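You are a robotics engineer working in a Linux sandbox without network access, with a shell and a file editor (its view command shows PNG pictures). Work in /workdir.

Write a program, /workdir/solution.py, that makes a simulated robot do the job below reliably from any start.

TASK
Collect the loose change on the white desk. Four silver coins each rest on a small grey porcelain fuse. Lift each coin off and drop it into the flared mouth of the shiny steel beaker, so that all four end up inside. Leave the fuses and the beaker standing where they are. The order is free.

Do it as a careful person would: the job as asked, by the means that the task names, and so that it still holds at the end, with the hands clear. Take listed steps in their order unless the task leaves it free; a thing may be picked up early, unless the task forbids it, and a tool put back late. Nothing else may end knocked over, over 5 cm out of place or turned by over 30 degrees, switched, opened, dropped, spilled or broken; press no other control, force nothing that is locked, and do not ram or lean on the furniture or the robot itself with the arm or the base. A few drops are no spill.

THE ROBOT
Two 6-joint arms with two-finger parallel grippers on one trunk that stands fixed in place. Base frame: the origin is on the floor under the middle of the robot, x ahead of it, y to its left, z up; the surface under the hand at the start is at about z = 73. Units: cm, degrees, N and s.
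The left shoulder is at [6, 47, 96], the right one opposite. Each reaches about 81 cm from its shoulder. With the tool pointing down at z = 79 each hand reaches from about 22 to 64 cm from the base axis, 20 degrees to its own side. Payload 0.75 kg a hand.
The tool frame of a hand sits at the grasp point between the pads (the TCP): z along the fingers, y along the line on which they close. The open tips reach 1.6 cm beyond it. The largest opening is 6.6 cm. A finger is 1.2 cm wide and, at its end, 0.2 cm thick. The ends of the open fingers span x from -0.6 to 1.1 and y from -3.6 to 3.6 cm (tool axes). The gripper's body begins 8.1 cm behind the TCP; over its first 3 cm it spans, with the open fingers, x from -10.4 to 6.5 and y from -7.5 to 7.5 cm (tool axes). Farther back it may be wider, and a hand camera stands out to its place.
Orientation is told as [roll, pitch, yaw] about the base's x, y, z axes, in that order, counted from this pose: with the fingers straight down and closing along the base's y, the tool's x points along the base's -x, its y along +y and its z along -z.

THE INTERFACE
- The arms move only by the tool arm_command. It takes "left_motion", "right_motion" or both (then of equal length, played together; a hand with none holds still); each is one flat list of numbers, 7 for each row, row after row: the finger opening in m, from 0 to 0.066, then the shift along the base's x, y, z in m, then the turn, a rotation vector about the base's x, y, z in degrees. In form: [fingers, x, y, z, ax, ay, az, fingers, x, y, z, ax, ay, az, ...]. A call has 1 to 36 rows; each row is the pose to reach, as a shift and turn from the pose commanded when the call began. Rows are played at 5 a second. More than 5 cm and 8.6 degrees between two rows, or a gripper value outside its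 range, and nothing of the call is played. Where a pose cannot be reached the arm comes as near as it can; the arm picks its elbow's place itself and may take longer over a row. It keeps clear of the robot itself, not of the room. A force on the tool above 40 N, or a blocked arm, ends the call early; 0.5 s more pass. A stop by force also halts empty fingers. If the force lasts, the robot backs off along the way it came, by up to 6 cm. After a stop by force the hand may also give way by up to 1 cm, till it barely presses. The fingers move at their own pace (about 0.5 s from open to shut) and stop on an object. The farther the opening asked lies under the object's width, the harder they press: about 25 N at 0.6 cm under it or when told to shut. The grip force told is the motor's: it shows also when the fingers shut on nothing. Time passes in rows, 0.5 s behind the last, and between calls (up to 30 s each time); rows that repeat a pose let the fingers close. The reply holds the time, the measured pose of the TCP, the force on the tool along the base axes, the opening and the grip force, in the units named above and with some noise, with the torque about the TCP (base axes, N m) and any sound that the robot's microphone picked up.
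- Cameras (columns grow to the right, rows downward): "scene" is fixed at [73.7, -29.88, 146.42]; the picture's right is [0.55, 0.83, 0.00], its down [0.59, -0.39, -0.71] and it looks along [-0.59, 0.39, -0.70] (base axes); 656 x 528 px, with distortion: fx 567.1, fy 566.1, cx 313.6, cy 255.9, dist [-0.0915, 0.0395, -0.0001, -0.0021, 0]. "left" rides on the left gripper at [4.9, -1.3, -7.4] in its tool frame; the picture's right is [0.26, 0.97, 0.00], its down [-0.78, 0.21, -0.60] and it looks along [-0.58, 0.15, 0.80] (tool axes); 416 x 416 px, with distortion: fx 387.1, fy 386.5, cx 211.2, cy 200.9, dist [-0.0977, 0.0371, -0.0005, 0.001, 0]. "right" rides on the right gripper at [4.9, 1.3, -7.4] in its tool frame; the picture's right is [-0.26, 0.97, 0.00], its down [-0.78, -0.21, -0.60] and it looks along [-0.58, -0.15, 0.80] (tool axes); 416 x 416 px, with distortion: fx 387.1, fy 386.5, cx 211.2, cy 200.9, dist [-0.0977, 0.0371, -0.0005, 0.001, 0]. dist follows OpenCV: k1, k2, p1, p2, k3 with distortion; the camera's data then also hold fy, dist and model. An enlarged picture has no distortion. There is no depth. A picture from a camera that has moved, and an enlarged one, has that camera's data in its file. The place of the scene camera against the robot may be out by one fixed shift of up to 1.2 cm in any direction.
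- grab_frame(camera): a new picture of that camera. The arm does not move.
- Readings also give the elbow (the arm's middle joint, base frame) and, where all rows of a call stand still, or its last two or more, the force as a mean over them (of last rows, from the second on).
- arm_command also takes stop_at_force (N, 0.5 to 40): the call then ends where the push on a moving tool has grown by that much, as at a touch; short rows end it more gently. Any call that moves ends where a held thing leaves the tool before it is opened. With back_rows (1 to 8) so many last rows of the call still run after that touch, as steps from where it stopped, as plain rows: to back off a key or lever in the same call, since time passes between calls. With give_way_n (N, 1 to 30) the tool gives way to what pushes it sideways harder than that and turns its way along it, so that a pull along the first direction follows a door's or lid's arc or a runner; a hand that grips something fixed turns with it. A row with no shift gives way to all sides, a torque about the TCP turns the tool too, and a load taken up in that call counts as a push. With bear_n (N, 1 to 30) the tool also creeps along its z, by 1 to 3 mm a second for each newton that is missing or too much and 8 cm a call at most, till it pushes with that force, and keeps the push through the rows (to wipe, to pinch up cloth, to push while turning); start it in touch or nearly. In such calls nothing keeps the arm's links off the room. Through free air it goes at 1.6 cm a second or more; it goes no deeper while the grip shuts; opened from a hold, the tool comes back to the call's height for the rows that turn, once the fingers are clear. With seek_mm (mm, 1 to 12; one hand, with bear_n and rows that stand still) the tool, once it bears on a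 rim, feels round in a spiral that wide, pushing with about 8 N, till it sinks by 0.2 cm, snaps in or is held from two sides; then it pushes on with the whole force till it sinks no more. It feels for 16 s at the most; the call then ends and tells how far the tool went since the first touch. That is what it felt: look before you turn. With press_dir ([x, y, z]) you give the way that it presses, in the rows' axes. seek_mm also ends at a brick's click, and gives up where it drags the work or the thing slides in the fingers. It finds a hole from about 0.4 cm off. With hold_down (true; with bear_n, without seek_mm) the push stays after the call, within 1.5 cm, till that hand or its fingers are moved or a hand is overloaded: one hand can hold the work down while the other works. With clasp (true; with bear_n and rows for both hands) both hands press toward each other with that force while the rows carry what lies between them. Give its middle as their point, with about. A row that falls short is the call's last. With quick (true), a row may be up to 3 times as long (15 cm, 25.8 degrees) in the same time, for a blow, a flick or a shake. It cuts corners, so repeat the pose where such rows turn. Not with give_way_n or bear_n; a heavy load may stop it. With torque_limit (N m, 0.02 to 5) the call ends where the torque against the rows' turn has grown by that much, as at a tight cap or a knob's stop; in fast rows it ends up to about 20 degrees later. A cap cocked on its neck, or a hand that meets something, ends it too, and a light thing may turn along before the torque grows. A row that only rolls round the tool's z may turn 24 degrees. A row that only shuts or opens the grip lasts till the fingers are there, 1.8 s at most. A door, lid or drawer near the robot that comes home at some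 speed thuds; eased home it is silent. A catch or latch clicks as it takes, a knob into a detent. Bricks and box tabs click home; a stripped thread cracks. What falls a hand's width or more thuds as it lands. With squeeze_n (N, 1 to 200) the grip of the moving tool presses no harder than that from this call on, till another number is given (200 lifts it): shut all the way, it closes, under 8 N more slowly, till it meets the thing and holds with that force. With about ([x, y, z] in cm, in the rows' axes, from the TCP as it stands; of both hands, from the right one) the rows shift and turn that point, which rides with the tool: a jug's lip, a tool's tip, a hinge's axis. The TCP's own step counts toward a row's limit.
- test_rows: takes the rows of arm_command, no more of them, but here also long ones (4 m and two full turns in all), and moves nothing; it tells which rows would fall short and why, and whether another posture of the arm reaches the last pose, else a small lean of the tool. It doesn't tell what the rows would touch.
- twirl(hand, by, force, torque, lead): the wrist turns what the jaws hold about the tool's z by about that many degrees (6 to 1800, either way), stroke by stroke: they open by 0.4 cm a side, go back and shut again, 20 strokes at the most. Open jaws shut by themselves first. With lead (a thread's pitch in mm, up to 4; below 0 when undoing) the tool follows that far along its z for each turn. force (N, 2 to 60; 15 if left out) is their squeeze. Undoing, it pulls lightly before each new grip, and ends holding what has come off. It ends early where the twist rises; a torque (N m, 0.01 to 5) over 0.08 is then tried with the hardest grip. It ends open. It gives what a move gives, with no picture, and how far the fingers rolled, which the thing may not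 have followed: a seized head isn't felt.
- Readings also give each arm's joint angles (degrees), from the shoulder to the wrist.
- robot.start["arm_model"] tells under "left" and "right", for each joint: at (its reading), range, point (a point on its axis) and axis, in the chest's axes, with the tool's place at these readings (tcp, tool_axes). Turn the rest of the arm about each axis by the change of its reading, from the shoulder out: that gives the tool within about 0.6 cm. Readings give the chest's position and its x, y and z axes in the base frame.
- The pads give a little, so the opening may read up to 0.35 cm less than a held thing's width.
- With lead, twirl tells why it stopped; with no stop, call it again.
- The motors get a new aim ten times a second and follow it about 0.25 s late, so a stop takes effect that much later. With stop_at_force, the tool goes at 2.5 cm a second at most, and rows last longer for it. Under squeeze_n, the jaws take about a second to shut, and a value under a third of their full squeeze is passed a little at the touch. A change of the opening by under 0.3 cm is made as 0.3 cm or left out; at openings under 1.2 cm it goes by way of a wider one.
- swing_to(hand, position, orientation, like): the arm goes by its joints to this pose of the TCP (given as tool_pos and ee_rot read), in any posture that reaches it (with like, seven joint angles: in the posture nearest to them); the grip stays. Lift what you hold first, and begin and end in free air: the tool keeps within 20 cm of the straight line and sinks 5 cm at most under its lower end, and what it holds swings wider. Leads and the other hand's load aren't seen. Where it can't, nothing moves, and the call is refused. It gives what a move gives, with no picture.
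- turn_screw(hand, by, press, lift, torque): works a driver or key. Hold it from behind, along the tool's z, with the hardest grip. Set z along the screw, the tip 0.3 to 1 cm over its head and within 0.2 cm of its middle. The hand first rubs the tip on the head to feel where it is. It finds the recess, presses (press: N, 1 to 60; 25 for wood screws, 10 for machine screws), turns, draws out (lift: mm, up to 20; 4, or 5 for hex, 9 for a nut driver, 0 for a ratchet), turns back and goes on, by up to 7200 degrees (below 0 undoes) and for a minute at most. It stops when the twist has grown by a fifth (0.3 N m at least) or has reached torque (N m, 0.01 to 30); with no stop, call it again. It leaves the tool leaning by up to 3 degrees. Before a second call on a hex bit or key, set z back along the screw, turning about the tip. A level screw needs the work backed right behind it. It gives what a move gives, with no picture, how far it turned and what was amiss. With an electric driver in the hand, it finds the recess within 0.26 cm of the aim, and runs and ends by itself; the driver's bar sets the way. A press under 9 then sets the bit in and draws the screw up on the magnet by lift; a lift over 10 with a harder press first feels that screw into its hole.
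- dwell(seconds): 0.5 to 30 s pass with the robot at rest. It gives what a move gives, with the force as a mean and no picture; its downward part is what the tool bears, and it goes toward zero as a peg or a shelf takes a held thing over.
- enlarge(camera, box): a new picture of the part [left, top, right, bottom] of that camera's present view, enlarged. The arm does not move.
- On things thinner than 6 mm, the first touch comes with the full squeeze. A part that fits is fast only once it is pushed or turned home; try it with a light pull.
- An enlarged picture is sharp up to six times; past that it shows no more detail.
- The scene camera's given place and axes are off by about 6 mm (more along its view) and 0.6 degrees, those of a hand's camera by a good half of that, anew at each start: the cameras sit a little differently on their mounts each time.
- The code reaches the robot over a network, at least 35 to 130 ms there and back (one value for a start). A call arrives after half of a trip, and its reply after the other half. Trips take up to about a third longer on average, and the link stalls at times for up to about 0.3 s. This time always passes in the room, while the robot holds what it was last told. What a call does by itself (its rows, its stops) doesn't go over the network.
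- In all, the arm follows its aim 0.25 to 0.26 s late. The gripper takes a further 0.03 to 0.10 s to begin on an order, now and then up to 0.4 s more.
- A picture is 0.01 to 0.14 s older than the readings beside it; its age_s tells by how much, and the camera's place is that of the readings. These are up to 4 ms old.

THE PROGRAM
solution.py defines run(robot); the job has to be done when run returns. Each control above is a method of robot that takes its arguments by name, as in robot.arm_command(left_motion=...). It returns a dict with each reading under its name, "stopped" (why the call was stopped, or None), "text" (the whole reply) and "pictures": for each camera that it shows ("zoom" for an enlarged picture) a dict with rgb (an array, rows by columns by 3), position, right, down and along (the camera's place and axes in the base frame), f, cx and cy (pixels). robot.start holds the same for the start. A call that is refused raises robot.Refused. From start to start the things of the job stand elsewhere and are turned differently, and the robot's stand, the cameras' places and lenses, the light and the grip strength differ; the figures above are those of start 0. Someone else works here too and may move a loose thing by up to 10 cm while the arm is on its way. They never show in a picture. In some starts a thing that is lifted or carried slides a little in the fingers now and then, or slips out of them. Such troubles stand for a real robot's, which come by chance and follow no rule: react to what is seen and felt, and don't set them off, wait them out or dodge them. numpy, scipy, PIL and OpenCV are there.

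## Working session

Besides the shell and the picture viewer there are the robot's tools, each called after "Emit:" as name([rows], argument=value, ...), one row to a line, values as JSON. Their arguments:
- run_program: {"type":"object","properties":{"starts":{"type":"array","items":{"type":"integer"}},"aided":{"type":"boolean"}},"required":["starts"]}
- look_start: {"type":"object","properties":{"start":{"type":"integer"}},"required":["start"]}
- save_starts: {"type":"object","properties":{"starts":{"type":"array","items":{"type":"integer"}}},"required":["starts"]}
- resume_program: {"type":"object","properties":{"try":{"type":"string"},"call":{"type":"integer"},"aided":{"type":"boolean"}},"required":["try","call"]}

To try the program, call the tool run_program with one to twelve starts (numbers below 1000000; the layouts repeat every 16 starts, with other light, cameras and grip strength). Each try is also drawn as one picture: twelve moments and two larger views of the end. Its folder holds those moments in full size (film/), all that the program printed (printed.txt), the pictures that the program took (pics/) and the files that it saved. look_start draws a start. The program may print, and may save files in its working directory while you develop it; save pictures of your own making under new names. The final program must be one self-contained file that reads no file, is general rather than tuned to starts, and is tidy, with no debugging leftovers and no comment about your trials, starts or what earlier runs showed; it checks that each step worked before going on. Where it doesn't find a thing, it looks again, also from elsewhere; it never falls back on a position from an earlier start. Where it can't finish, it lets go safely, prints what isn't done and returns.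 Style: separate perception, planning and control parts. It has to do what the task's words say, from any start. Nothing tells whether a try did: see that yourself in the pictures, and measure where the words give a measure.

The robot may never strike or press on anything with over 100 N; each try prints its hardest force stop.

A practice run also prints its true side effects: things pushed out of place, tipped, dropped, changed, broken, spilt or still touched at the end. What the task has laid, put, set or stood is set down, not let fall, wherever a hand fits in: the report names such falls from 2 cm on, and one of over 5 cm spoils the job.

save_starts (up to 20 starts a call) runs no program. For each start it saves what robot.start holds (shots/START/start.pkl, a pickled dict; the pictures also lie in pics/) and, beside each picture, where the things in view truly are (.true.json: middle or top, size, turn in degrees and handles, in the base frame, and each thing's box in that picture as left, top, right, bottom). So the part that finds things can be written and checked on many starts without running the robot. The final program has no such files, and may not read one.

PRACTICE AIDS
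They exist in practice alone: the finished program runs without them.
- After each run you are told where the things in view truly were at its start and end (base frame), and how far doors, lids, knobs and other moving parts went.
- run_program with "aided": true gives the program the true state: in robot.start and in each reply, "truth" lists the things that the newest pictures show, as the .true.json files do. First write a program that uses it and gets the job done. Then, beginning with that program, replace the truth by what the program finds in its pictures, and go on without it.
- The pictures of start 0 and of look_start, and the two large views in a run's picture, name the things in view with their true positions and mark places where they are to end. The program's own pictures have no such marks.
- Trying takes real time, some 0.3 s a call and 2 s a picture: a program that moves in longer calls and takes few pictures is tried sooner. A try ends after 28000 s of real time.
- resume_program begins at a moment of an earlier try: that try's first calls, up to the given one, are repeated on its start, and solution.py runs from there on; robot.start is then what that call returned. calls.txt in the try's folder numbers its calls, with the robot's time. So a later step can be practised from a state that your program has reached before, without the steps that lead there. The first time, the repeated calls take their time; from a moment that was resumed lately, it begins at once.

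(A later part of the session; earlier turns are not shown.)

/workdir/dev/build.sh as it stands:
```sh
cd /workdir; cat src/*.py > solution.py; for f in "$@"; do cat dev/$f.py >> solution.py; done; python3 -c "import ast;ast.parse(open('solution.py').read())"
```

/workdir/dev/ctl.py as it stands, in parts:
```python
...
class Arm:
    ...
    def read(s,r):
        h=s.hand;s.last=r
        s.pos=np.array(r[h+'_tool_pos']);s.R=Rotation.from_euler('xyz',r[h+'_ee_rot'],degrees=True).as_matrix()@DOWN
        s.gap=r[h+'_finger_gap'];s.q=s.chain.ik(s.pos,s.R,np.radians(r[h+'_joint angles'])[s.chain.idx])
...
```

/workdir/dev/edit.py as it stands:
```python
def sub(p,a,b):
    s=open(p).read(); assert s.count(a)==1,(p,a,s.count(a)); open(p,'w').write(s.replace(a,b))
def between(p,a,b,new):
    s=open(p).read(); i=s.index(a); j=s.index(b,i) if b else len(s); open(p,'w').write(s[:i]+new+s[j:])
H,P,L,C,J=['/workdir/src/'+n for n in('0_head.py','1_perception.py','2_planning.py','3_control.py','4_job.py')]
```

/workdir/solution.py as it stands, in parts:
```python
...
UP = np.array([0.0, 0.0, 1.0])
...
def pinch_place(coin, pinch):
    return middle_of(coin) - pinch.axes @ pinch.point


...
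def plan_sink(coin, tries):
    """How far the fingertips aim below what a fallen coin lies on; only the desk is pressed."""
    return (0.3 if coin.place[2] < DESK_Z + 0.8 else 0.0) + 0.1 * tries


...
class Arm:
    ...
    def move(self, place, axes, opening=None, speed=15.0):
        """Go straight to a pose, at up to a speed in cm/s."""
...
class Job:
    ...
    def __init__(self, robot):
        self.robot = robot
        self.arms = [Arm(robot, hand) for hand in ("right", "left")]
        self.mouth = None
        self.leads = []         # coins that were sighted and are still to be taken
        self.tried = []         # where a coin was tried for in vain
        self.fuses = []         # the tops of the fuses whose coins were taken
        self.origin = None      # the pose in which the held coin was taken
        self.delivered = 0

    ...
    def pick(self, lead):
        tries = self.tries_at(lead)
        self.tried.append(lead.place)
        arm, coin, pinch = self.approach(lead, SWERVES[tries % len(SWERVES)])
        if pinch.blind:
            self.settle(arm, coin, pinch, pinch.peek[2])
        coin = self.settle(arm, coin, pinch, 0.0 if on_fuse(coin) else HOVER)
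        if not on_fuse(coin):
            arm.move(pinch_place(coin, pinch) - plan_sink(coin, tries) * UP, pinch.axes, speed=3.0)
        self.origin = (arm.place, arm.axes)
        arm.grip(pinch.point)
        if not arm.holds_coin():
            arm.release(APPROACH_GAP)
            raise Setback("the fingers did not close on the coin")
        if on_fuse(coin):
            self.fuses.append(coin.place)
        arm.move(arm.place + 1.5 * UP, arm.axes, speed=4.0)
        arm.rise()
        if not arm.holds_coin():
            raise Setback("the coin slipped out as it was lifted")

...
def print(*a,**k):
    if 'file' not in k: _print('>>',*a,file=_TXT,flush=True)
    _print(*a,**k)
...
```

```bash
cd /workdir && python3 - <<'EOF'
exec(open('/workdir/dev/edit.py').read())
sub(J,"self.tried = []         # where a coin was tried for in vain","self.tried = []         # the place of every try at a coin")
sub(J,'''            arm.move(pinch_place(coin, pinch) - plan_sink(coin, tries) * UP, pinch.axes, speed=3.0)
        self.origin = (arm.place, arm.axes)
''','''            arm.move(pinch_place(coin, pinch) - plan_sink(coin, tries) * UP, pinch.axes, speed=3.0)
        self.lift(arm, coin, pinch)

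    def lift(self, arm, coin, pinch):
        """Shut the fingers that stand round a coin, and raise it above the beaker's rim."""
        self.origin = (arm.place, arm.axes)
''')
EOF
sh dev/build.sh; grep -c '_LOG\|FAULT' solution.py; awk 'length>100{print FILENAME": "FNR}' src/*.py; python3 -m pyflakes solution.py 2>&1 | head; python3 -c "
import importlib.util
s=importlib.util.spec_from_file_location('s','solution.py');m=importlib.util.module_from_spec(s);s.loader.exec_module(m);print('ok')"; cp -r src dev/src_v4; tail -5 solution.py
```

```text
0
python3.13: No module named pyflakes
ok
                  "in the beaker.")


def run(robot):
    Job(robot).run()
```

Emit:
run_program(starts=[2000,3009,4018,5027,6036,7045,8054,9063,10072,11081,12090,13099])

```text
start 2000: the program ran to its end; ended at 154 s after 108 calls; force stops 0; side effects: none; picture: runs/014_start2000/film.png
truly, at the start (base frame, cm): coin middle [39.0, -18.0, 77.4], turned -90.0 degrees; steel beaker middle [32.4, 3.7, 78.5], turned -88.0 degrees; coin middle [33.0, -10.0, 77.4], turned -90.0 degrees; coin middle [33.0, 14.0, 77.4], turned -90.0 degrees; coin middle [39.0, 22.0, 77.4], turned -90.0 degrees; porcelain fuse middle [33.0, -10.0, 75.1], turned -90.0 degrees; porcelain fuse middle [33.0, 14.0, 75.1], turned -90.0 degrees; porcelain fuse middle [39.0, -18.0, 75.1], turned -90.0 degrees; porcelain fuse middle [39.0, 22.0, 75.1], turned -90.0 degrees; keyboard right key middle [49.2, -7.6, 74.3], slid to -0.0 (shut 0.0, open 0.3); keyboard ctrl key middle [48.3, 17.8, 74.3], slid to -0.0 (shut 0.0, open 0.3); keyboard fn key middle [48.4, 14.9, 74.3], slid to -0.0 (shut 0.0, open 0.3); keyboard left key middle [49.1, -3.8, 74.3], slid to -0.0 (shut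 0.0, open 0.3); keyboard alt key middle [48.6, 12.0, 74.3], slid to -0.0 (shut 0.0, open 0.3); keyboard down key middle [51.3, -7.5, 74.3], slid to -0.0 (shut 0.0, open 0.3); keyboard shift key middle [50.5, 16.9, 74.3], slid to -0.0 (shut 0.0, open 0.3)
truly, at the end (base frame, cm): coin middle [32.1, 2.9, 73.5], turned 28.0 degrees; steel beaker middle [32.4, 3.6, 78.5], turned -88.0 degrees; coin middle [32.1, 3.3, 73.7], turned 29.0 degrees; coin middle [32.0, 3.9, 73.9], turned -79.0 degrees; coin middle [31.9, 3.4, 74.2], turned -115.0 degrees; document folder middle [35.0, -49.8, 74.7], turned -88.0 degrees; document folder middle [35.0, -49.8, 74.0], turned -89.0 degrees; document folder middle [35.0, -49.8, 73.3], turned -91.0 degrees; sticky note pad middle [45.0, -50.0, 75.5], turned -65.0 degrees; porcelain fuse middle [39.0, 22.0, 75.1], turned -90.0 degrees; ballpoint pen middle [51.0, 36.0, 73.5], turned -10.0 degrees; porcelain fuse middle [39.0, -18.0, 75.1], turned -90.0 degrees; computer mouse middle [49.0, -24.0, 74.9], turned -10.0 degrees; lid middle [63.0, -33.5, 83.3], turned -90.0 degrees; porcelain fuse middle [33.0, 14.0, 75.1], turned -90.0 degrees; highlighter middle [55.0, -31.5, 73.9], turned -85.0 degrees
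truly, parts that move: keyboard right key slides from 0 (shut) to 3 (open) mm: -0 at the start, -0 to -0 on the way, -0 at the end; keyboard ctrl key slides from 0 (shut) to 3 (open) mm: -0 at the start, -0 to -0 on the way, -0 at the end; keyboard fn key slides from 0 (shut) to 3 (open) mm: -0 at the start, -0 to -0 on the way, -0 at the end; keyboard left key slides from 0 (shut) to 3 (open) mm: -0 at the start, -0 to -0 on the way, -0 at the end; keyboard alt key slides from 0 (shut) to 3 (open) mm: -0 at the start, -0 to -0 on the way, -0 at the end; keyboard down key slides from 0 (shut) to 3 (open) mm: -0 at the start, -0 to -0 on the way, -0 at the end; keyboard shift key slides from 0 (shut) to 3 (open) mm: -0 at the start, -0 to -0 on the way, -0 at the end; keyboard y key slides from 0 (shut) to 3 (open) mm: -0 at the start, -0 to -0 on the way, -0 at the end
Done: the coins are in the beaker.

start 3009: the program ran to its end; ended at 150 s after 107 calls; force stops 0; side effects: none; picture: runs/014_start3009/film.png
truly, at the start (base frame, cm): coin middle [44.0, -23.0, 77.4], turned -90.0 degrees; steel beaker middle [31.2, -5.2, 78.5], turned -54.0 degrees; coin middle [38.0, -15.0, 77.4], turned -90.0 degrees; coin middle [38.0, 9.0, 77.4], turned -90.0 degrees; coin middle [44.0, 17.0, 77.4], turned -90.0 degrees; porcelain fuse middle [38.0, -15.0, 75.1], turned -90.0 degrees; porcelain fuse middle [44.0, -23.0, 75.1], turned -90.0 degrees; keyboard right key middle [54.2, -12.6, 74.3], slid to -0.0 (shut 0.0, open 0.3); computer mouse middle [54.0, -29.0, 74.9], turned -10.0 degrees; keyboard left key middle [54.1, -8.8, 74.3], slid to -0.0 (shut 0.0, open 0.3); keyboard down key middle [56.3, -12.6, 74.3], slid to -0.0 (shut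 0.0, open 0.3); porcelain fuse middle [38.0, 9.0, 75.1], turned -90.0 degrees; keyboard up key middle [56.2, -8.7, 74.3], slid to -0.0 (shut 0.0, open 0.3); enter key middle [59.5, -12.4, 74.3], slid to -0.0 (shut 0.0, open 0.3); keyboard dot key middle [56.1, -5.4, 74.3], slid to -0.0 (shut 0.0, open 0.3); keyboard del key middle [58.3, -8.6, 74.3], slid to -0.0 (shut 0.0, open 0.3)
truly, at the end (base frame, cm): coin middle [31.0, -4.8, 73.5], turned 156.0 degrees; steel beaker middle [31.3, -5.3, 78.5], turned -54.0 degrees; coin middle [31.1, -5.4, 73.7], turned 130.0 degrees; coin middle [31.3, -5.4, 73.9], turned -104.0 degrees; coin middle [31.8, -6.0, 74.2], turned -115.0 degrees; document folder middle [40.0, -54.8, 74.7], turned -88.0 degrees; document folder middle [40.0, -54.8, 74.0], turned -90.0 degrees; document folder middle [40.0, -54.8, 73.3], turned -91.0 degrees; sticky note pad middle [50.0, -55.0, 75.5], turned -65.0 degrees; porcelain fuse middle [44.0, -23.0, 75.1], turned -90.0 degrees; computer mouse middle [54.0, -29.0, 74.9], turned -10.0 degrees; porcelain fuse middle [44.0, 17.0, 75.1], turned -90.0 degrees; porcelain fuse middle [38.0, -15.0, 75.1], turned -90.0 degrees; highlighter middle [60.0, -36.5, 73.9], turned -85.0 degrees; lid middle [68.0, -38.5, 83.3], turned -90.0 degrees; pencil middle [69.9, -42.8, 81.9], turned 94.0 degrees
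truly, parts that move: keyboard right key slides from 0 (shut) to 3 (open) mm: -0 at the start, -0 to -0 on the way, -0 at the end; keyboard left key slides from 0 (shut) to 3 (open) mm: -0 at the start, -0 to -0 on the way, -0 at the end; keyboard down key slides from 0 (shut) to 3 (open) mm: -0 at the start, -0 to -0 on the way, -0 at the end; keyboard up key slides from 0 (shut) to 3 (open) mm: -0 at the start, -0 to -0 on the way, -0 at the end; enter key slides from 0 (shut) to 3 (open) mm: -0 at the start, -0 to -0 on the way, -0 at the end; keyboard dot key slides from 0 (shut) to 3 (open) mm: -0 at the start, -0 to -0 on the way, -0 at the end; keyboard del key slides from 0 (shut) to 3 (open) mm: -0 at the start, -0 to -0 on the way, -0 at the end; stapler arm turns from 0 (shut) to 9 (open) degrees: -0 at the start, -0 to -0 on the way, -0 at the end
Done: the coins are in the beaker.

start 4018: the program ran to its end; ended at 149 s after 110 calls; force stops 0; side effects: none; picture: runs/014_start4018/film.png
truly, at the start (base frame, cm): coin middle [44.0, -18.0, 77.4], turned -90.0 degrees; steel beaker middle [34.3, 6.0, 78.5], turned -1.0 degrees; coin middle [38.0, -10.0, 77.4], turned -90.0 degrees; coin middle [38.0, 14.0, 77.4], turned -90.0 degrees; coin middle [44.0, 22.0, 77.4], turned -90.0 degrees; porcelain fuse middle [38.0, -10.0, 75.1], turned -90.0 degrees; porcelain fuse middle [38.0, 14.0, 75.1], turned -90.0 degrees; porcelain fuse middle [44.0, -18.0, 75.1], turned -90.0 degrees; porcelain fuse middle [44.0, 22.0, 75.1], turned -90.0 degrees; keyboard right key middle [54.2, -7.6, 74.3], slid to -0.0 (shut 0.0, open 0.3); keyboard left key middle [54.1, -3.8, 74.3], slid to -0.0 (shut 0.0, open 0.3); keyboard fn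 key middle [53.5, 14.9, 74.3], slid to -0.0 (shut 0.0, open 0.3); keyboard ctrl key middle [53.4, 17.8, 74.3], slid to -0.0 (shut 0.0, open 0.3); keyboard alt key middle [53.6, 12.0, 74.3], slid to -0.0 (shut 0.0, open 0.3); keyboard down key middle [56.3, -7.6, 74.3], slid to -0.0 (shut 0.0, open 0.3); keyboard up key middle [56.2, -3.7, 74.3], slid to -0.0 (shut 0.0, open 0.3)
truly, at the end (base frame, cm): coin middle [34.4, 5.2, 73.5], turned -67.0 degrees; steel beaker middle [34.3, 6.0, 78.5], turned -1.0 degrees; coin middle [34.0, 6.1, 73.7], turned -77.0 degrees; coin middle [33.6, 6.1, 73.9], turned -51.0 degrees; coin middle [35.2, 6.5, 74.1], turned -113.0 degrees; document folder middle [40.0, -49.8, 74.7], turned -88.0 degrees; document folder middle [40.0, -49.8, 74.0], turned -90.0 degrees; document folder middle [40.0, -49.8, 73.3], turned -91.0 degrees; sticky note pad middle [50.0, -50.0, 75.5], turned -65.0 degrees; stapler arm middle [54.1, 46.9, 77.1], turned to -0.0 degrees (shut 0.0, open 9.0); porcelain fuse middle [44.0, 22.0, 75.1], turned -90.0 degrees; stapler middle [54.0, 47.0, 74.6], turned -30.0 degrees; ballpoint pen middle [56.0, 36.0, 73.5], turned -10.0 degrees; porcelain fuse middle [44.0, -18.0, 75.1], turned -90.0 degrees; porcelain fuse middle [38.0, 14.0, 75.1], turned -90.0 degrees; computer mouse middle [54.0, -24.0, 74.9], turned -10.0 degrees
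truly, parts that move: keyboard right key slides from 0 (shut) to 3 (open) mm: -0 at the start, -0 to -0 on the way, -0 at the end; keyboard left key slides from 0 (shut) to 3 (open) mm: -0 at the start, -0 to -0 on the way, -0 at the end; keyboard fn key slides from 0 (shut) to 3 (open) mm: -0 at the start, -0 to -0 on the way, -0 at the end; keyboard ctrl key slides from 0 (shut) to 3 (open) mm: -0 at the start, -0 to -0 on the way, -0 at the end; keyboard alt key slides from 0 (shut) to 3 (open) mm: -0 at the start, -0 to -0 on the way, -0 at the end; keyboard down key slides from 0 (shut) to 3 (open) mm: -0 at the start, -0 to -0 on the way, -0 at the end; keyboard up key slides from 0 (shut) to 3 (open) mm: -0 at the start, -0 to -0 on the way, -0 at the end; keyboard shift key slides from 0 (shut) to 3 (open) mm: -0 at the start, -0 to -0 on the way, -0 at the end
Done: the coins are in the beaker.

start 5027: the program ran to its end; ended at 152 s after 113 calls; force stops 0; side effects: none; picture: runs/014_start5027/film.png
truly, at the start (base frame, cm): coin middle [44.0, -18.0, 77.4], turned -90.0 degrees; steel beaker middle [33.1, -0.6, 78.5], turned -43.0 degrees; coin middle [38.0, -10.0, 77.4], turned -90.0 degrees; coin middle [38.0, 14.0, 77.4], turned -90.0 degrees; coin middle [44.0, 22.0, 77.4], turned -90.0 degrees; porcelain fuse middle [38.0, 14.0, 75.1], turned -90.0 degrees; porcelain fuse middle [44.0, 22.0, 75.1], turned -90.0 degrees; porcelain fuse middle [38.0, -10.0, 75.1], turned -90.0 degrees; keyboard ctrl key middle [53.3, 17.8, 74.3], slid to -0.0 (shut 0.0, open 0.3); keyboard fn key middle [53.4, 14.9, 74.3], slid to -0.0 (shut 0.0, open 0.3); keyboard alt key middle [53.6, 12.0, 74.3], slid to -0.0 (shut 0.0,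 open 0.3); keyboard shift key middle [55.5, 16.9, 74.3], slid to -0.0 (shut 0.0, open 0.3); porcelain fuse middle [44.0, -18.0, 75.1], turned -90.0 degrees; keyboard y key middle [55.6, 13.6, 74.3], slid to -0.0 (shut 0.0, open 0.3); keyboard x key middle [55.7, 11.6, 74.3], slid to -0.0 (shut 0.0, open 0.3); keyboard c key middle [55.7, 9.7, 74.3], slid to -0.0 (shut 0.0, open 0.3)
truly, at the end (base frame, cm): coin middle [33.2, -0.9, 73.5], turned -70.0 degrees; steel beaker middle [33.1, -0.6, 78.5], turned -43.0 degrees; coin middle [32.3, -0.7, 73.7], turned -134.0 degrees; coin middle [32.7, -0.8, 73.9], turned -115.0 degrees; coin middle [33.0, -0.4, 74.2], turned -117.0 degrees; document folder middle [40.0, -49.8, 74.7], turned -88.0 degrees; document folder middle [40.0, -49.8, 74.0], turned -89.0 degrees; document folder middle [40.0, -49.8, 73.3], turned -91.0 degrees; sticky note pad middle [50.0, -50.0, 75.5], turned -65.0 degrees; stapler arm middle [54.1, 46.9, 77.1], turned to -0.0 degrees (shut 0.0, open 9.0); porcelain fuse middle [44.0, 22.0, 75.1], turned -90.0 degrees; stapler middle [54.0, 47.0, 74.6], turned -30.0 degrees; ballpoint pen middle [56.0, 36.0, 73.5], turned -10.0 degrees; porcelain fuse middle [44.0, -18.0, 75.1], turned -90.0 degrees; porcelain fuse middle [38.0, 14.0, 75.1], turned -90.0 degrees; computer mouse middle [54.0, -24.0, 74.9], turned -10.0 degrees
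truly, parts that move: keyboard ctrl key slides from 0 (shut) to 3 (open) mm: -0 at the start, -0 to -0 on the way, -0 at the end; keyboard fn key slides from 0 (shut) to 3 (open) mm: -0 at the start, -0 to -0 on the way, -0 at the end; keyboard alt key slides from 0 (shut) to 3 (open) mm: -0 at the start, -0 to -0 on the way, -0 at the end; keyboard shift key slides from 0 (shut) to 3 (open) mm: -0 at the start, -0 to -0 on the way, -0 at the end; keyboard y key slides from 0 (shut) to 3 (open) mm: -0 at the start, -0 to -0 on the way, -0 at the end; keyboard x key slides from 0 (shut) to 3 (open) mm: -0 at the start, -0 to -0 on the way, -0 at the end; keyboard c key slides from 0 (shut) to 3 (open) mm: -0 at the start, -0 to -0 on the way, -0 at the end; stapler arm turns from 0 (shut) to 9 (open) degrees: -0 at the start, -0 to -0 on the way, -0 at the end
Done: the coins are in the beaker.

start 6036: the program ran to its end; ended at 155 s after 115 calls; force stops 0; side effects: none; picture: runs/014_start6036/film.png
truly, at the start (base frame, cm): coin middle [44.0, -23.0, 77.4], turned -90.0 degrees; steel beaker middle [38.2, -1.5, 78.5], turned 43.0 degrees; coin middle [38.0, -15.0, 77.4], turned -90.0 degrees; coin middle [38.0, 9.0, 77.4], turned -90.0 degrees; coin middle [44.0, 17.0, 77.4], turned -90.0 degrees; porcelain fuse middle [38.0, 9.0, 75.1], turned -90.0 degrees; porcelain fuse middle [38.0, -15.0, 75.1], turned -90.0 degrees; porcelain fuse middle [44.0, -23.0, 75.1], turned -90.0 degrees; porcelain fuse middle [44.0, 17.0, 75.1], turned -90.0 degrees; computer mouse middle [54.0, -29.0, 74.9], turned -10.0 degrees; keyboard right key middle [54.2, -12.6, 74.3], slid to -0.0 (shut 0.0, open 0.3); keyboard ctrl key middle [53.3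, 12.8, 74.3], slid to -0.0 (shut 0.0, open 0.3); keyboard fn key middle [53.4, 9.9, 74.3], slid to -0.0 (shut 0.0, open 0.3); keyboard alt key middle [53.6, 7.0, 74.3], slid to -0.0 (shut 0.0, open 0.3); keyboard left key middle [54.1, -8.8, 74.3], slid to -0.0 (shut 0.0, open 0.3); keyboard down key middle [56.3, -12.5, 74.3], slid to -0.0 (shut 0.0, open 0.3)
truly, at the end (base frame, cm): coin middle [38.6, -1.3, 73.5], turned -71.0 degrees; steel beaker middle [38.2, -1.5, 78.5], turned 43.0 degrees; coin middle [38.4, -1.8, 73.7], turned -81.0 degrees; coin middle [38.3, -1.6, 73.9], turned -87.0 degrees; coin middle [38.7, -2.3, 74.2], turned -113.0 degrees; document folder middle [40.0, -54.8, 74.7], turned -88.0 degrees; document folder middle [40.0, -54.8, 74.0], turned -89.0 degrees; document folder middle [40.0, -54.8, 73.3], turned -91.0 degrees; stapler arm middle [54.1, 41.9, 77.1], turned to -0.0 degrees (shut 0.0, open 9.0); sticky note pad middle [50.0, -55.0, 75.5], turned -65.0 degrees; porcelain fuse middle [44.0, -23.0, 75.1], turned -90.0 degrees; stapler middle [54.0, 42.0, 74.6], turned -30.0 degrees; computer mouse middle [54.0, -29.0, 74.9], turned -10.0 degrees; headset middle [59.9, 54.8, 75.9], turned -82.0 degrees; porcelain fuse middle [38.0, -15.0, 75.1], turned -90.0 degrees; porcelain fuse middle [44.0, 17.0, 75.1], turned -90.0 degrees
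truly, parts that move: keyboard right key slides from 0 (shut) to 3 (open) mm: -0 at the start, -0 to -0 on the way, -0 at the end; keyboard ctrl key slides from 0 (shut) to 3 (open) mm: -0 at the start, -0 to -0 on the way, -0 at the end; keyboard fn key slides from 0 (shut) to 3 (open) mm: -0 at the start, -0 to -0 on the way, -0 at the end; keyboard alt key slides from 0 (shut) to 3 (open) mm: -0 at the start, -0 to -0 on the way, -0 at the end; keyboard left key slides from 0 (shut) to 3 (open) mm: -0 at the start, -0 to -0 on the way, -0 at the end; keyboard down key slides from 0 (shut) to 3 (open) mm: -0 at the start, -0 to -0 on the way, -0 at the end; keyboard shift key slides from 0 (shut) to 3 (open) mm: -0 at the start, -0 to -0 on the way, -0 at the end; keyboard y key slides from 0 (shut) to 3 (open) mm: -0 at the start, -0 to -0 on the way, -0 at the end
Done: the coins are in the beaker.

start 7045: the program ran to its end; ended at 156 s after 110 calls; force stops 0; side effects: none; picture: runs/014_start7045/film.png
truly, at the start (base frame, cm): coin middle [39.0, -18.0, 77.4], turned -90.0 degrees; steel beaker middle [30.6, 2.9, 78.5], turned -49.0 degrees; coin middle [33.0, -10.0, 77.4], turned -90.0 degrees; coin middle [33.0, 14.0, 77.4], turned -90.0 degrees; coin middle [39.0, 22.0, 77.4], turned -90.0 degrees; porcelain fuse middle [33.0, 14.0, 75.1], turned -90.0 degrees; porcelain fuse middle [39.0, 22.0, 75.1], turned -90.0 degrees; keyboard fn key middle [48.5, 14.9, 74.3], slid to -0.0 (shut 0.0, open 0.3); keyboard alt key middle [48.6, 12.0, 74.3], slid to -0.0 (shut 0.0, open 0.3); keyboard ctrl key middle [48.4, 17.8, 74.3], slid to -0.0 (shut 0.0, open 0.3); keyboard y key middle [50.6, 13.6, 74.3], slid to -0.0 (shut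 0.0, open 0.3); keyboard x key middle [50.7, 11.6, 74.3], slid to -0.0 (shut 0.0, open 0.3); keyboard shift key middle [50.5, 16.9, 74.3], slid to -0.0 (shut 0.0, open 0.3); keyboard c key middle [50.7, 9.7, 74.3], slid to -0.0 (shut 0.0, open 0.3); keyboard space key middle [48.8, 4.4, 74.3], slid to -0.0 (shut 0.0, open 0.3); keyboard v key middle [50.8, 7.8, 74.3], slid to -0.0 (shut 0.0, open 0.3)
truly, at the end (base frame, cm): coin middle [30.6, 2.9, 73.5], turned -69.0 degrees; steel beaker middle [30.6, 2.9, 78.5], turned -49.0 degrees; coin middle [30.8, 3.1, 73.7], turned -79.0 degrees; coin middle [30.7, 2.9, 73.9], turned -87.0 degrees; coin middle [30.6, 2.4, 74.2], turned -110.0 degrees; document folder middle [35.0, -49.8, 74.7], turned -88.0 degrees; document folder middle [35.0, -49.8, 74.0], turned -90.0 degrees; document folder middle [35.0, -49.8, 73.3], turned -91.0 degrees; sticky note pad middle [45.0, -50.0, 75.5], turned -65.0 degrees; porcelain fuse middle [39.0, 22.0, 75.1], turned -90.0 degrees; ballpoint pen middle [51.0, 36.0, 73.5], turned -10.0 degrees; porcelain fuse middle [39.0, -18.0, 75.2], turned -90.0 degrees; computer mouse middle [49.0, -24.0, 74.9], turned -10.0 degrees; lid middle [63.0, -33.5, 83.3], turned -90.0 degrees; highlighter middle [55.0, -31.5, 73.9], turned -85.0 degrees; pencil middle [64.9, -37.8, 81.9], turned 94.0 degrees
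truly, parts that move: keyboard fn key slides from 0 (shut) to 3 (open) mm: -0 at the start, -0 to -0 on the way, -0 at the end; keyboard alt key slides from 0 (shut) to 3 (open) mm: -0 at the start, -0 to -0 on the way, -0 at the end; keyboard ctrl key slides from 0 (shut) to 3 (open) mm: -0 at the start, -0 to -0 on the way, -0 at the end; keyboard y key slides from 0 (shut) to 3 (open) mm: -0 at the start, -0 to -0 on the way, -0 at the end; keyboard x key slides from 0 (shut) to 3 (open) mm: -0 at the start, -0 to -0 on the way, -0 at the end; keyboard shift key slides from 0 (shut) to 3 (open) mm: -0 at the start, -0 to -0 on the way, -0 at the end; keyboard c key slides from 0 (shut) to 3 (open) mm: -0 at the start, -0 to -0 on the way, -0 at the end; keyboard space key slides from 0 (shut) to 3 (open) mm: -0 at the start, -0 to -0 on the way, -0 at the end
Done: the coins are in the beaker.

start 8054: the program ran to its end; ended at 154 s after 121 calls; force stops 0; side effects: none; picture: runs/014_start8054/film.png
truly, at the start (base frame, cm): coin middle [44.0, -18.0, 77.4], turned -90.0 degrees; steel beaker middle [41.1, -0.9, 78.5], turned 0.0 degrees; coin middle [38.0, -10.0, 77.4], turned -90.0 degrees; coin middle [38.0, 14.0, 77.4], turned -90.0 degrees; coin middle [44.0, 22.0, 77.4], turned -90.0 degrees; porcelain fuse middle [38.0, -10.0, 75.1], turned -90.0 degrees; porcelain fuse middle [44.0, -18.0, 75.1], turned -90.0 degrees; porcelain fuse middle [38.0, 14.0, 75.1], turned -90.0 degrees; porcelain fuse middle [44.0, 22.0, 75.1], turned -90.0 degrees; keyboard right key middle [54.2, -7.6, 74.3], slid to -0.0 (shut 0.0, open 0.3); computer mouse middle [54.0, -24.0, 74.9], turned -10.0 degrees; keyboard left key middle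 [54.1, -3.8, 74.3], slid to -0.0 (shut 0.0, open 0.3); keyboard down key middle [56.3, -7.5, 74.3], slid to -0.0 (shut 0.0, open 0.3); keyboard ctrl key middle [53.3, 17.8, 74.3], slid to -0.0 (shut 0.0, open 0.3); keyboard fn key middle [53.4, 14.9, 74.3], slid to -0.0 (shut 0.0, open 0.3); keyboard alt key middle [53.6, 12.0, 74.3], slid to -0.0 (shut 0.0, open 0.3)
truly, at the end (base frame, cm): coin middle [40.3, -1.2, 73.5], turned -2.0 degrees; steel beaker middle [41.1, -0.9, 78.5], turned 0.0 degrees; coin middle [41.9, -0.5, 73.7], turned -72.0 degrees; coin middle [39.2, -0.7, 75.0], turned -103.0 degrees; coin middle [41.9, -1.2, 73.9], turned -108.0 degrees; document folder middle [40.0, -49.8, 74.7], turned -88.0 degrees; document folder middle [40.0, -49.8, 74.0], turned -89.0 degrees; document folder middle [40.0, -49.8, 73.3], turned -91.0 degrees; sticky note pad middle [50.0, -50.0, 75.5], turned -65.0 degrees; stapler arm middle [54.1, 46.9, 77.1], turned to -0.0 degrees (shut 0.0, open 9.0); porcelain fuse middle [44.0, 22.0, 75.1], turned -90.0 degrees; stapler middle [54.0, 47.0, 74.6], turned -30.0 degrees; ballpoint pen middle [56.0, 36.0, 73.5], turned -10.0 degrees; porcelain fuse middle [44.0, -18.0, 75.1], turned -90.0 degrees; porcelain fuse middle [38.0, 14.0, 75.1], turned -90.0 degrees; computer mouse middle [54.0, -24.0, 74.9], turned -10.0 degrees
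truly, parts that move: keyboard right key slides from 0 (shut) to 3 (open) mm: -0 at the start, -0 to -0 on the way, -0 at the end; keyboard left key slides from 0 (shut) to 3 (open) mm: -0 at the start, -0 to -0 on the way, -0 at the end; keyboard down key slides from 0 (shut) to 3 (open) mm: -0 at the start, -0 to -0 on the way, -0 at the end; keyboard ctrl key slides from 0 (shut) to 3 (open) mm: -0 at the start, -0 to -0 on the way, -0 at the end; keyboard fn key slides from 0 (shut) to 3 (open) mm: -0 at the start, -0 to -0 on the way, -0 at the end; keyboard alt key slides from 0 (shut) to 3 (open) mm: -0 at the start, -0 to -0 on the way, -0 at the end; keyboard shift key slides from 0 (shut) to 3 (open) mm: -0 at the start, -0 to -0 on the way, -0 at the end; stapler arm turns from 0 (shut) to 9 (open) degrees: -0 at the start, -0 to -0 on the way, -0 at the end
Done: the coins are in the beaker.

start 9063: the program ran to its end; ended at 156 s after 110 calls; force stops 0; side effects: none; picture: runs/014_start9063/film.png
truly, at the start (base frame, cm): coin middle [39.0, -13.0, 77.4], turned -90.0 degrees; steel beaker middle [40.8, 6.7, 78.5], turned 96.0 degrees; coin middle [33.0, -5.0, 77.4], turned -90.0 degrees; coin middle [33.0, 19.0, 77.4], turned -90.0 degrees; coin middle [39.0, 27.0, 77.4], turned -90.0 degrees; porcelain fuse middle [33.0, -5.0, 75.1], turned -90.0 degrees; porcelain fuse middle [39.0, -13.0, 75.1], turned -90.0 degrees; keyboard right key middle [49.2, -2.6, 74.3], slid to -0.0 (shut 0.0, open 0.3); porcelain fuse middle [39.0, 27.0, 75.1], turned -90.0 degrees; keyboard left key middle [49.1, 1.2, 74.3], slid to -0.0 (shut 0.0, open 0.3); keyboard down key middle [51.3, -2.6, 74.3], slid to -0.0 (shut 0.0,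 open 0.3); keyboard up key middle [51.2, 1.3, 74.3], slid to -0.0 (shut 0.0, open 0.3); computer mouse middle [49.0, -19.0, 74.9], turned -10.0 degrees; keyboard dot key middle [51.1, 4.6, 74.3], slid to -0.0 (shut 0.0, open 0.3); keyboard del key middle [53.3, 1.4, 74.3], slid to -0.0 (shut 0.0, open 0.3); enter key middle [54.5, -2.4, 74.3], slid to -0.0 (shut 0.0, open 0.3)
truly, at the end (base frame, cm): coin middle [41.3, 7.1, 73.5], turned -79.0 degrees; steel beaker middle [40.8, 6.7, 78.5], turned 96.0 degrees; coin middle [41.3, 7.0, 73.7], turned -90.0 degrees; coin middle [40.3, 7.4, 73.9], turned -93.0 degrees; coin middle [40.3, 6.4, 74.2], turned -107.0 degrees; document folder middle [35.0, -44.8, 74.7], turned -88.0 degrees; document folder middle [35.0, -44.8, 74.0], turned -90.0 degrees; document folder middle [35.0, -44.8, 73.3], turned -91.0 degrees; sticky note pad middle [45.0, -45.0, 75.5], turned -65.0 degrees; stapler arm middle [49.1, 51.9, 77.1], turned to -0.0 degrees (shut 0.0, open 9.0); porcelain fuse middle [39.0, 27.0, 75.1], turned -90.0 degrees; ballpoint pen middle [51.0, 41.0, 73.5], turned -10.0 degrees; stapler middle [49.0, 52.0, 74.6], turned -30.0 degrees; porcelain fuse middle [33.0, 19.0, 75.1], turned -90.0 degrees; keyboard ctrl key middle [48.4, 22.8, 74.3], slid to -0.0 (shut 0.0, open 0.3); lid middle [63.0, -28.5, 83.3], turned -90.0 degrees
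truly, parts that move: keyboard right key slides from 0 (shut) to 3 (open) mm: -0 at the start, -0 to -0 on the way, -0 at the end; keyboard left key slides from 0 (shut) to 3 (open) mm: -0 at the start, -0 to -0 on the way, -0 at the end; keyboard down key slides from 0 (shut) to 3 (open) mm: -0 at the start, -0 to -0 on the way, -0 at the end; keyboard up key slides from 0 (shut) to 3 (open) mm: -0 at the start, -0 to -0 on the way, -0 at the end; keyboard dot key slides from 0 (shut) to 3 (open) mm: -0 at the start, -0 to -0 on the way, -0 at the end; keyboard del key slides from 0 (shut) to 3 (open) mm: -0 at the start, -0 to -0 on the way, -0 at the end; enter key slides from 0 (shut) to 3 (open) mm: -0 at the start, -0 to -0 on the way, -0 at the end; keyboard ctrl key slides from 0 (shut) to 3 (open) mm: -0 at the start, -0 to -0 on the way, -0 at the end
Done: the coins are in the beaker.

start 10072: the program ran to its end; ended at 157 s after 109 calls; force stops 0; side effects: none; picture: runs/014_start10072/film.png
truly, at the start (base frame, cm): coin middle [49.0, -23.0, 77.4], turned -90.0 degrees; steel beaker middle [47.4, -2.2, 78.5], turned 89.0 degrees; coin middle [43.0, -15.0, 77.4], turned -90.0 degrees; coin middle [43.0, 9.0, 77.4], turned -90.0 degrees; coin middle [49.0, 17.0, 77.4], turned -90.0 degrees; porcelain fuse middle [43.0, 9.0, 75.1], turned -90.0 degrees; porcelain fuse middle [43.0, -15.0, 75.1], turned -90.0 degrees; porcelain fuse middle [49.0, 17.0, 75.1], turned -90.0 degrees; porcelain fuse middle [49.0, -23.0, 75.1], turned -90.0 degrees; keyboard fn key middle [58.5, 9.9, 74.3], slid to -0.0 (shut 0.0, open 0.3); keyboard ctrl key middle [58.4, 12.8, 74.3], slid to -0.0 (shut 0.0, open 0.3); keyboard alt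 key middle [58.6, 7.0, 74.3], slid to -0.0 (shut 0.0, open 0.3)
truly, at the end (base frame, cm): steel beaker middle [47.4, -2.2, 78.5], turned 89.0 degrees; coin middle [46.6, -1.7, 74.1], turned -110.0 degrees; document folder middle [45.0, -54.8, 74.7], turned -88.0 degrees; document folder middle [45.0, -54.8, 74.0], turned -90.0 degrees; document folder middle [45.0, -54.8, 73.3], turned -91.0 degrees; sticky note pad middle [55.0, -55.0, 75.5], turned -65.0 degrees; porcelain fuse middle [49.0, -23.0, 75.1], turned -90.0 degrees; porcelain fuse middle [43.0, -15.0, 75.1], turned -90.0 degrees; computer mouse middle [59.0, -29.0, 74.9], turned -10.0 degrees; porcelain fuse middle [49.0, 17.0, 75.1], turned -90.0 degrees
truly, parts that move: keyboard fn key slides from 0 (shut) to 3 (open) mm: -0 at the start, -0 to -0 on the way, -0 at the end; keyboard ctrl key slides from 0 (shut) to 3 (open) mm: -0 at the start, -0 to -0 on the way, -0 at the end; keyboard alt key slides from 0 (shut) to 3 (open) mm: -0 at the start, -0 to -0 on the way, -0 at the end; stapler arm turns from 0 (shut) to 9 (open) degrees: -0 at the start, -0 to -0 on the way, -0 at the end; keyboard space key slides from 0 (shut) to 3 (open) mm: -0 at the start, -0 to -0 on the way, -0 at the end; keyboard left key slides from 0 (shut) to 3 (open) mm: -0 at the start, -0 to -0 on the way, -0 at the end; keyboard m key slides from 0 (shut) to 3 (open) mm: -0 at the start, -0 to -0 on the way, -0 at the end; keyboard dot key slides from 0 (shut) to 3 (open) mm: -0 at the start, -0 to -0 on the way, -0 at the end
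Done: the coins are in the beaker.

start 11081: the program ran to its end; ended at 165 s after 114 calls; force stops 0; side effects: none; picture: runs/014_start11081/film.png
truly, at the start (base frame, cm): coin middle [49.0, -18.0, 77.4], turned -90.0 degrees; steel beaker middle [39.2, 1.5, 78.5], turned -64.0 degrees; coin middle [43.0, -10.0, 77.4], turned -90.0 degrees; coin middle [43.0, 14.0, 77.4], turned -90.0 degrees; coin middle [49.0, 22.0, 77.4], turned -90.0 degrees; porcelain fuse middle [43.0, -10.0, 75.1], turned -90.0 degrees; porcelain fuse middle [43.0, 14.0, 75.1], turned -90.0 degrees; porcelain fuse middle [49.0, 22.0, 75.1], turned -90.0 degrees; porcelain fuse middle [49.0, -18.0, 75.1], turned -90.0 degrees; keyboard ctrl key middle [58.4, 17.8, 74.3], slid to -0.0 (shut 0.0, open 0.3); keyboard fn key middle [58.5, 14.9, 74.3], slid to -0.0 (shut 0.0, open 0.3); keyboard alt key middle [58.6, 12.0, 74.3], slid to -0.0 (shut 0.0, open 0.3); keyboard shift key middle [60.5, 16.9, 74.3], slid to -0.0 (shut 0.0, open 0.3); keyboard y key middle [60.6, 13.5, 74.3], slid to -0.0 (shut 0.0, open 0.3); keyboard right key middle [59.2, -7.6, 74.3], slid to -0.0 (shut 0.0, open 0.3); keyboard left key middle [59.1, -3.8, 74.3], slid to -0.0 (shut 0.0, open 0.3)
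truly, at the end (base frame, cm): coin middle [39.3, 1.4, 73.5], turned -69.0 degrees; steel beaker middle [39.2, 1.5, 78.5], turned -64.0 degrees; coin middle [38.9, 2.0, 73.7], turned -46.0 degrees; coin middle [38.9, 1.1, 73.9], turned -101.0 degrees; coin middle [40.1, 1.7, 74.2], turned -11.0 degrees; document folder middle [45.0, -49.8, 74.7], turned -88.0 degrees; document folder middle [45.0, -49.8, 74.0], turned -90.0 degrees; document folder middle [45.0, -49.8, 73.3], turned -91.0 degrees; sticky note pad middle [55.0, -50.0, 75.5], turned -65.0 degrees; stapler arm middle [59.1, 46.9, 77.1], turned to -0.0 degrees (shut 0.0, open 9.0); porcelain fuse middle [49.0, 22.0, 75.1], turned -90.0 degrees; stapler middle [59.0, 47.0, 74.6], turned -30.0 degrees; porcelain fuse middle [43.0, 14.0, 75.1], turned -90.0 degrees; porcelain fuse middle [49.0, -18.0, 75.1], turned -90.0 degrees; ballpoint pen middle [61.0, 36.0, 73.5], turned -10.0 degrees; computer mouse middle [59.0, -24.0, 74.9], turned -10.0 degrees
truly, parts that move: keyboard ctrl key slides from 0 (shut) to 3 (open) mm: -0 at the start, -0 to -0 on the way, -0 at the end; keyboard fn key slides from 0 (shut) to 3 (open) mm: -0 at the start, -0 to -0 on the way, -0 at the end; keyboard alt key slides from 0 (shut) to 3 (open) mm: -0 at the start, -0 to -0 on the way, -0 at the end; keyboard shift key slides from 0 (shut) to 3 (open) mm: -0 at the start, -0 to -0 on the way, -0 at the end; keyboard y key slides from 0 (shut) to 3 (open) mm: -0 at the start, -0 to -0 on the way, -0 at the end; keyboard right key slides from 0 (shut) to 3 (open) mm: -0 at the start, -0 to -0 on the way, -0 at the end; keyboard left key slides from 0 (shut) to 3 (open) mm: -0 at the start, -0 to -0 on the way, -0 at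 the end; keyboard x key slides from 0 (shut) to 3 (open) mm: -0 at the start, -0 to -0 on the way, -0 at the end
Done: the coins are in the beaker.

start 12090: the program ran to its end; ended at 163 s after 118 calls; force stops 0; side effects: none; picture: runs/014_start12090/film.png
truly, at the start (base frame, cm): coin middle [39.0, -18.0, 77.4], turned -90.0 degrees; steel beaker middle [34.4, 4.2, 78.5], turned 47.0 degrees; coin middle [33.0, -10.0, 77.4], turned -90.0 degrees; coin middle [33.0, 14.0, 77.4], turned -90.0 degrees; coin middle [39.0, 22.0, 77.4], turned -90.0 degrees; porcelain fuse middle [33.0, -10.0, 75.1], turned -90.0 degrees; porcelain fuse middle [39.0, -18.0, 75.1], turned -90.0 degrees; keyboard right key middle [49.2, -7.6, 74.3], slid to -0.0 (shut 0.0, open 0.3); keyboard left key middle [49.1, -3.8, 74.3], slid to -0.0 (shut 0.0, open 0.3); keyboard down key middle [51.3, -7.5, 74.3], slid to -0.0 (shut 0.0, open 0.3); keyboard up key middle [51.2, -3.7, 74.3], slid to -0.0 (shut 0.0, open 0.3); computer mouse middle [49.0, -24.0, 74.9], turned -10.0 degrees; porcelain fuse middle [33.0, 14.0, 75.1], turned -90.0 degrees; keyboard dot key middle [51.1, -0.4, 74.3], slid to -0.0 (shut 0.0, open 0.3); keyboard del key middle [53.3, -3.6, 74.3], slid to -0.0 (shut 0.0, open 0.3); enter key middle [54.5, -7.4, 74.3], slid to -0.0 (shut 0.0, open 0.3)
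truly, at the end (base frame, cm): coin middle [33.9, 3.6, 73.5], turned 23.0 degrees; steel beaker middle [34.4, 4.2, 78.5], turned 47.0 degrees; coin middle [34.4, 3.8, 73.7], turned 35.0 degrees; coin middle [34.9, 4.6, 73.9], turned -77.0 degrees; coin middle [34.4, 5.0, 74.2], turned 79.0 degrees; document folder middle [35.0, -49.8, 74.7], turned -88.0 degrees; document folder middle [35.0, -49.8, 74.0], turned -89.0 degrees; document folder middle [35.0, -49.8, 73.3], turned -91.0 degrees; stapler arm middle [49.1, 46.9, 77.1], turned to -0.0 degrees (shut 0.0, open 9.0); sticky note pad middle [45.0, -50.0, 75.5], turned -65.0 degrees; stapler middle [49.0, 47.0, 74.6], turned -30.0 degrees; porcelain fuse middle [39.0, 22.0, 75.1], turned -90.0 degrees; ballpoint pen middle [51.0, 36.0, 73.5], turned -10.0 degrees; porcelain fuse middle [39.0, -18.0, 75.1], turned -90.0 degrees; computer mouse middle [49.0, -24.0, 74.9], turned -10.0 degrees; headset middle [54.9, 59.8, 75.9], turned -82.0 degrees
truly, parts that move: keyboard right key slides from 0 (shut) to 3 (open) mm: -0 at the start, -0 to -0 on the way, -0 at the end; keyboard left key slides from 0 (shut) to 3 (open) mm: -0 at the start, -0 to -0 on the way, -0 at the end; keyboard down key slides from 0 (shut) to 3 (open) mm: -0 at the start, -0 to -0 on the way, -0 at the end; keyboard up key slides from 0 (shut) to 3 (open) mm: -0 at the start, -0 to -0 on the way, -0 at the end; keyboard dot key slides from 0 (shut) to 3 (open) mm: -0 at the start, -0 to -0 on the way, -0 at the end; keyboard del key slides from 0 (shut) to 3 (open) mm: -0 at the start, -0 to -0 on the way, -0 at the end; enter key slides from 0 (shut) to 3 (open) mm: -0 at the start, -0 to -0 on the way, -0 at the end; keyboard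 ctrl key slides from 0 (shut) to 3 (open) mm: -0 at the start, -0 to -0 on the way, -0 at the end
Done: the coins are in the beaker.

start 13099: the program ran to its end; ended at 154 s after 110 calls; force stops 0; side effects: none; picture: runs/014_start13099/film.png
truly, at the start (base frame, cm): coin middle [39.0, -13.0, 77.4], turned -90.0 degrees; steel beaker middle [35.6, 8.9, 78.5], turned -180.0 degrees; coin middle [33.0, -5.0, 77.4], turned -90.0 degrees; coin middle [33.0, 19.0, 77.4], turned -90.0 degrees; coin middle [39.0, 27.0, 77.4], turned -90.0 degrees; porcelain fuse middle [33.0, -5.0, 75.1], turned -90.0 degrees; porcelain fuse middle [39.0, -13.0, 75.1], turned -90.0 degrees; porcelain fuse middle [39.0, 27.0, 75.1], turned -90.0 degrees; keyboard ctrl key middle [48.3, 22.8, 74.3], slid to -0.0 (shut 0.0, open 0.3); porcelain fuse middle [33.0, 19.0, 75.1], turned -90.0 degrees; keyboard fn key middle [48.4, 19.9, 74.3], slid to -0.0 (shut 0.0, open 0.3); keyboard shift key middle [50.5, 21.9, 74.3], slid to -0.0 (shut 0.0, open 0.3); keyboard right key middle [49.2, -2.6, 74.3], slid to -0.0 (shut 0.0, open 0.3); computer mouse middle [49.0, -19.0, 74.9], turned -10.0 degrees; keyboard caps key middle [52.6, 22.5, 74.3], slid to -0.0 (shut 0.0, open 0.3); keyboard alt key middle [48.6, 17.0, 74.3], slid to -0.0 (shut 0.0, open 0.3)
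truly, at the end (base frame, cm): coin middle [35.4, 8.8, 73.5], turned -75.0 degrees; steel beaker middle [35.6, 8.9, 78.5], turned -180.0 degrees; coin middle [35.0, 8.5, 73.7], turned -87.0 degrees; coin middle [35.4, 9.2, 73.9], turned -84.0 degrees; coin middle [35.6, 9.1, 74.2], turned -112.0 degrees; document folder middle [35.0, -44.8, 74.7], turned -88.0 degrees; document folder middle [35.0, -44.8, 74.0], turned -89.0 degrees; document folder middle [35.0, -44.8, 73.3], turned -91.0 degrees; sticky note pad middle [45.0, -45.0, 75.5], turned -65.0 degrees; stapler arm middle [49.1, 51.9, 77.1], turned to -0.0 degrees (shut 0.0, open 9.0); porcelain fuse middle [39.0, 27.0, 75.1], turned -90.0 degrees; ballpoint pen middle [51.0, 41.0, 73.5], turned -10.0 degrees; stapler middle [49.0, 52.0, 74.6], turned -30.0 degrees; porcelain fuse middle [33.0, 19.0, 75.1], turned -90.0 degrees; keyboard ctrl key middle [48.3, 22.8, 74.3], slid to -0.0 (shut 0.0, open 0.3); lid middle [63.0, -28.5, 83.3], turned -90.0 degrees
truly, parts that move: keyboard ctrl key slides from 0 (shut) to 3 (open) mm: -0 at the start, -0 to -0 on the way, -0 at the end; keyboard fn key slides from 0 (shut) to 3 (open) mm: -0 at the start, -0 to -0 on the way, -0 at the end; keyboard shift key slides from 0 (shut) to 3 (open) mm: -0 at the start, -0 to -0 on the way, -0 at the end; keyboard right key slides from 0 (shut) to 3 (open) mm: -0 at the start, -0 to -0 on the way, -0 at the end; keyboard caps key slides from 0 (shut) to 3 (open) mm: -0 at the start, -0 to -0 on the way, -0 at the end; keyboard alt key slides from 0 (shut) to 3 (open) mm: -0 at the start, -0 to -0 on the way, -0 at the end; stapler arm turns from 0 (shut) to 9 (open) degrees: -0 at the start, -0 to -0 on the way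, -0 at the end; keyboard space key slides from 0 (shut) to 3 (open) mm: -0 at the start, -0 to -0 on the way, -0 at the end
Done: the coins are in the beaker.
```

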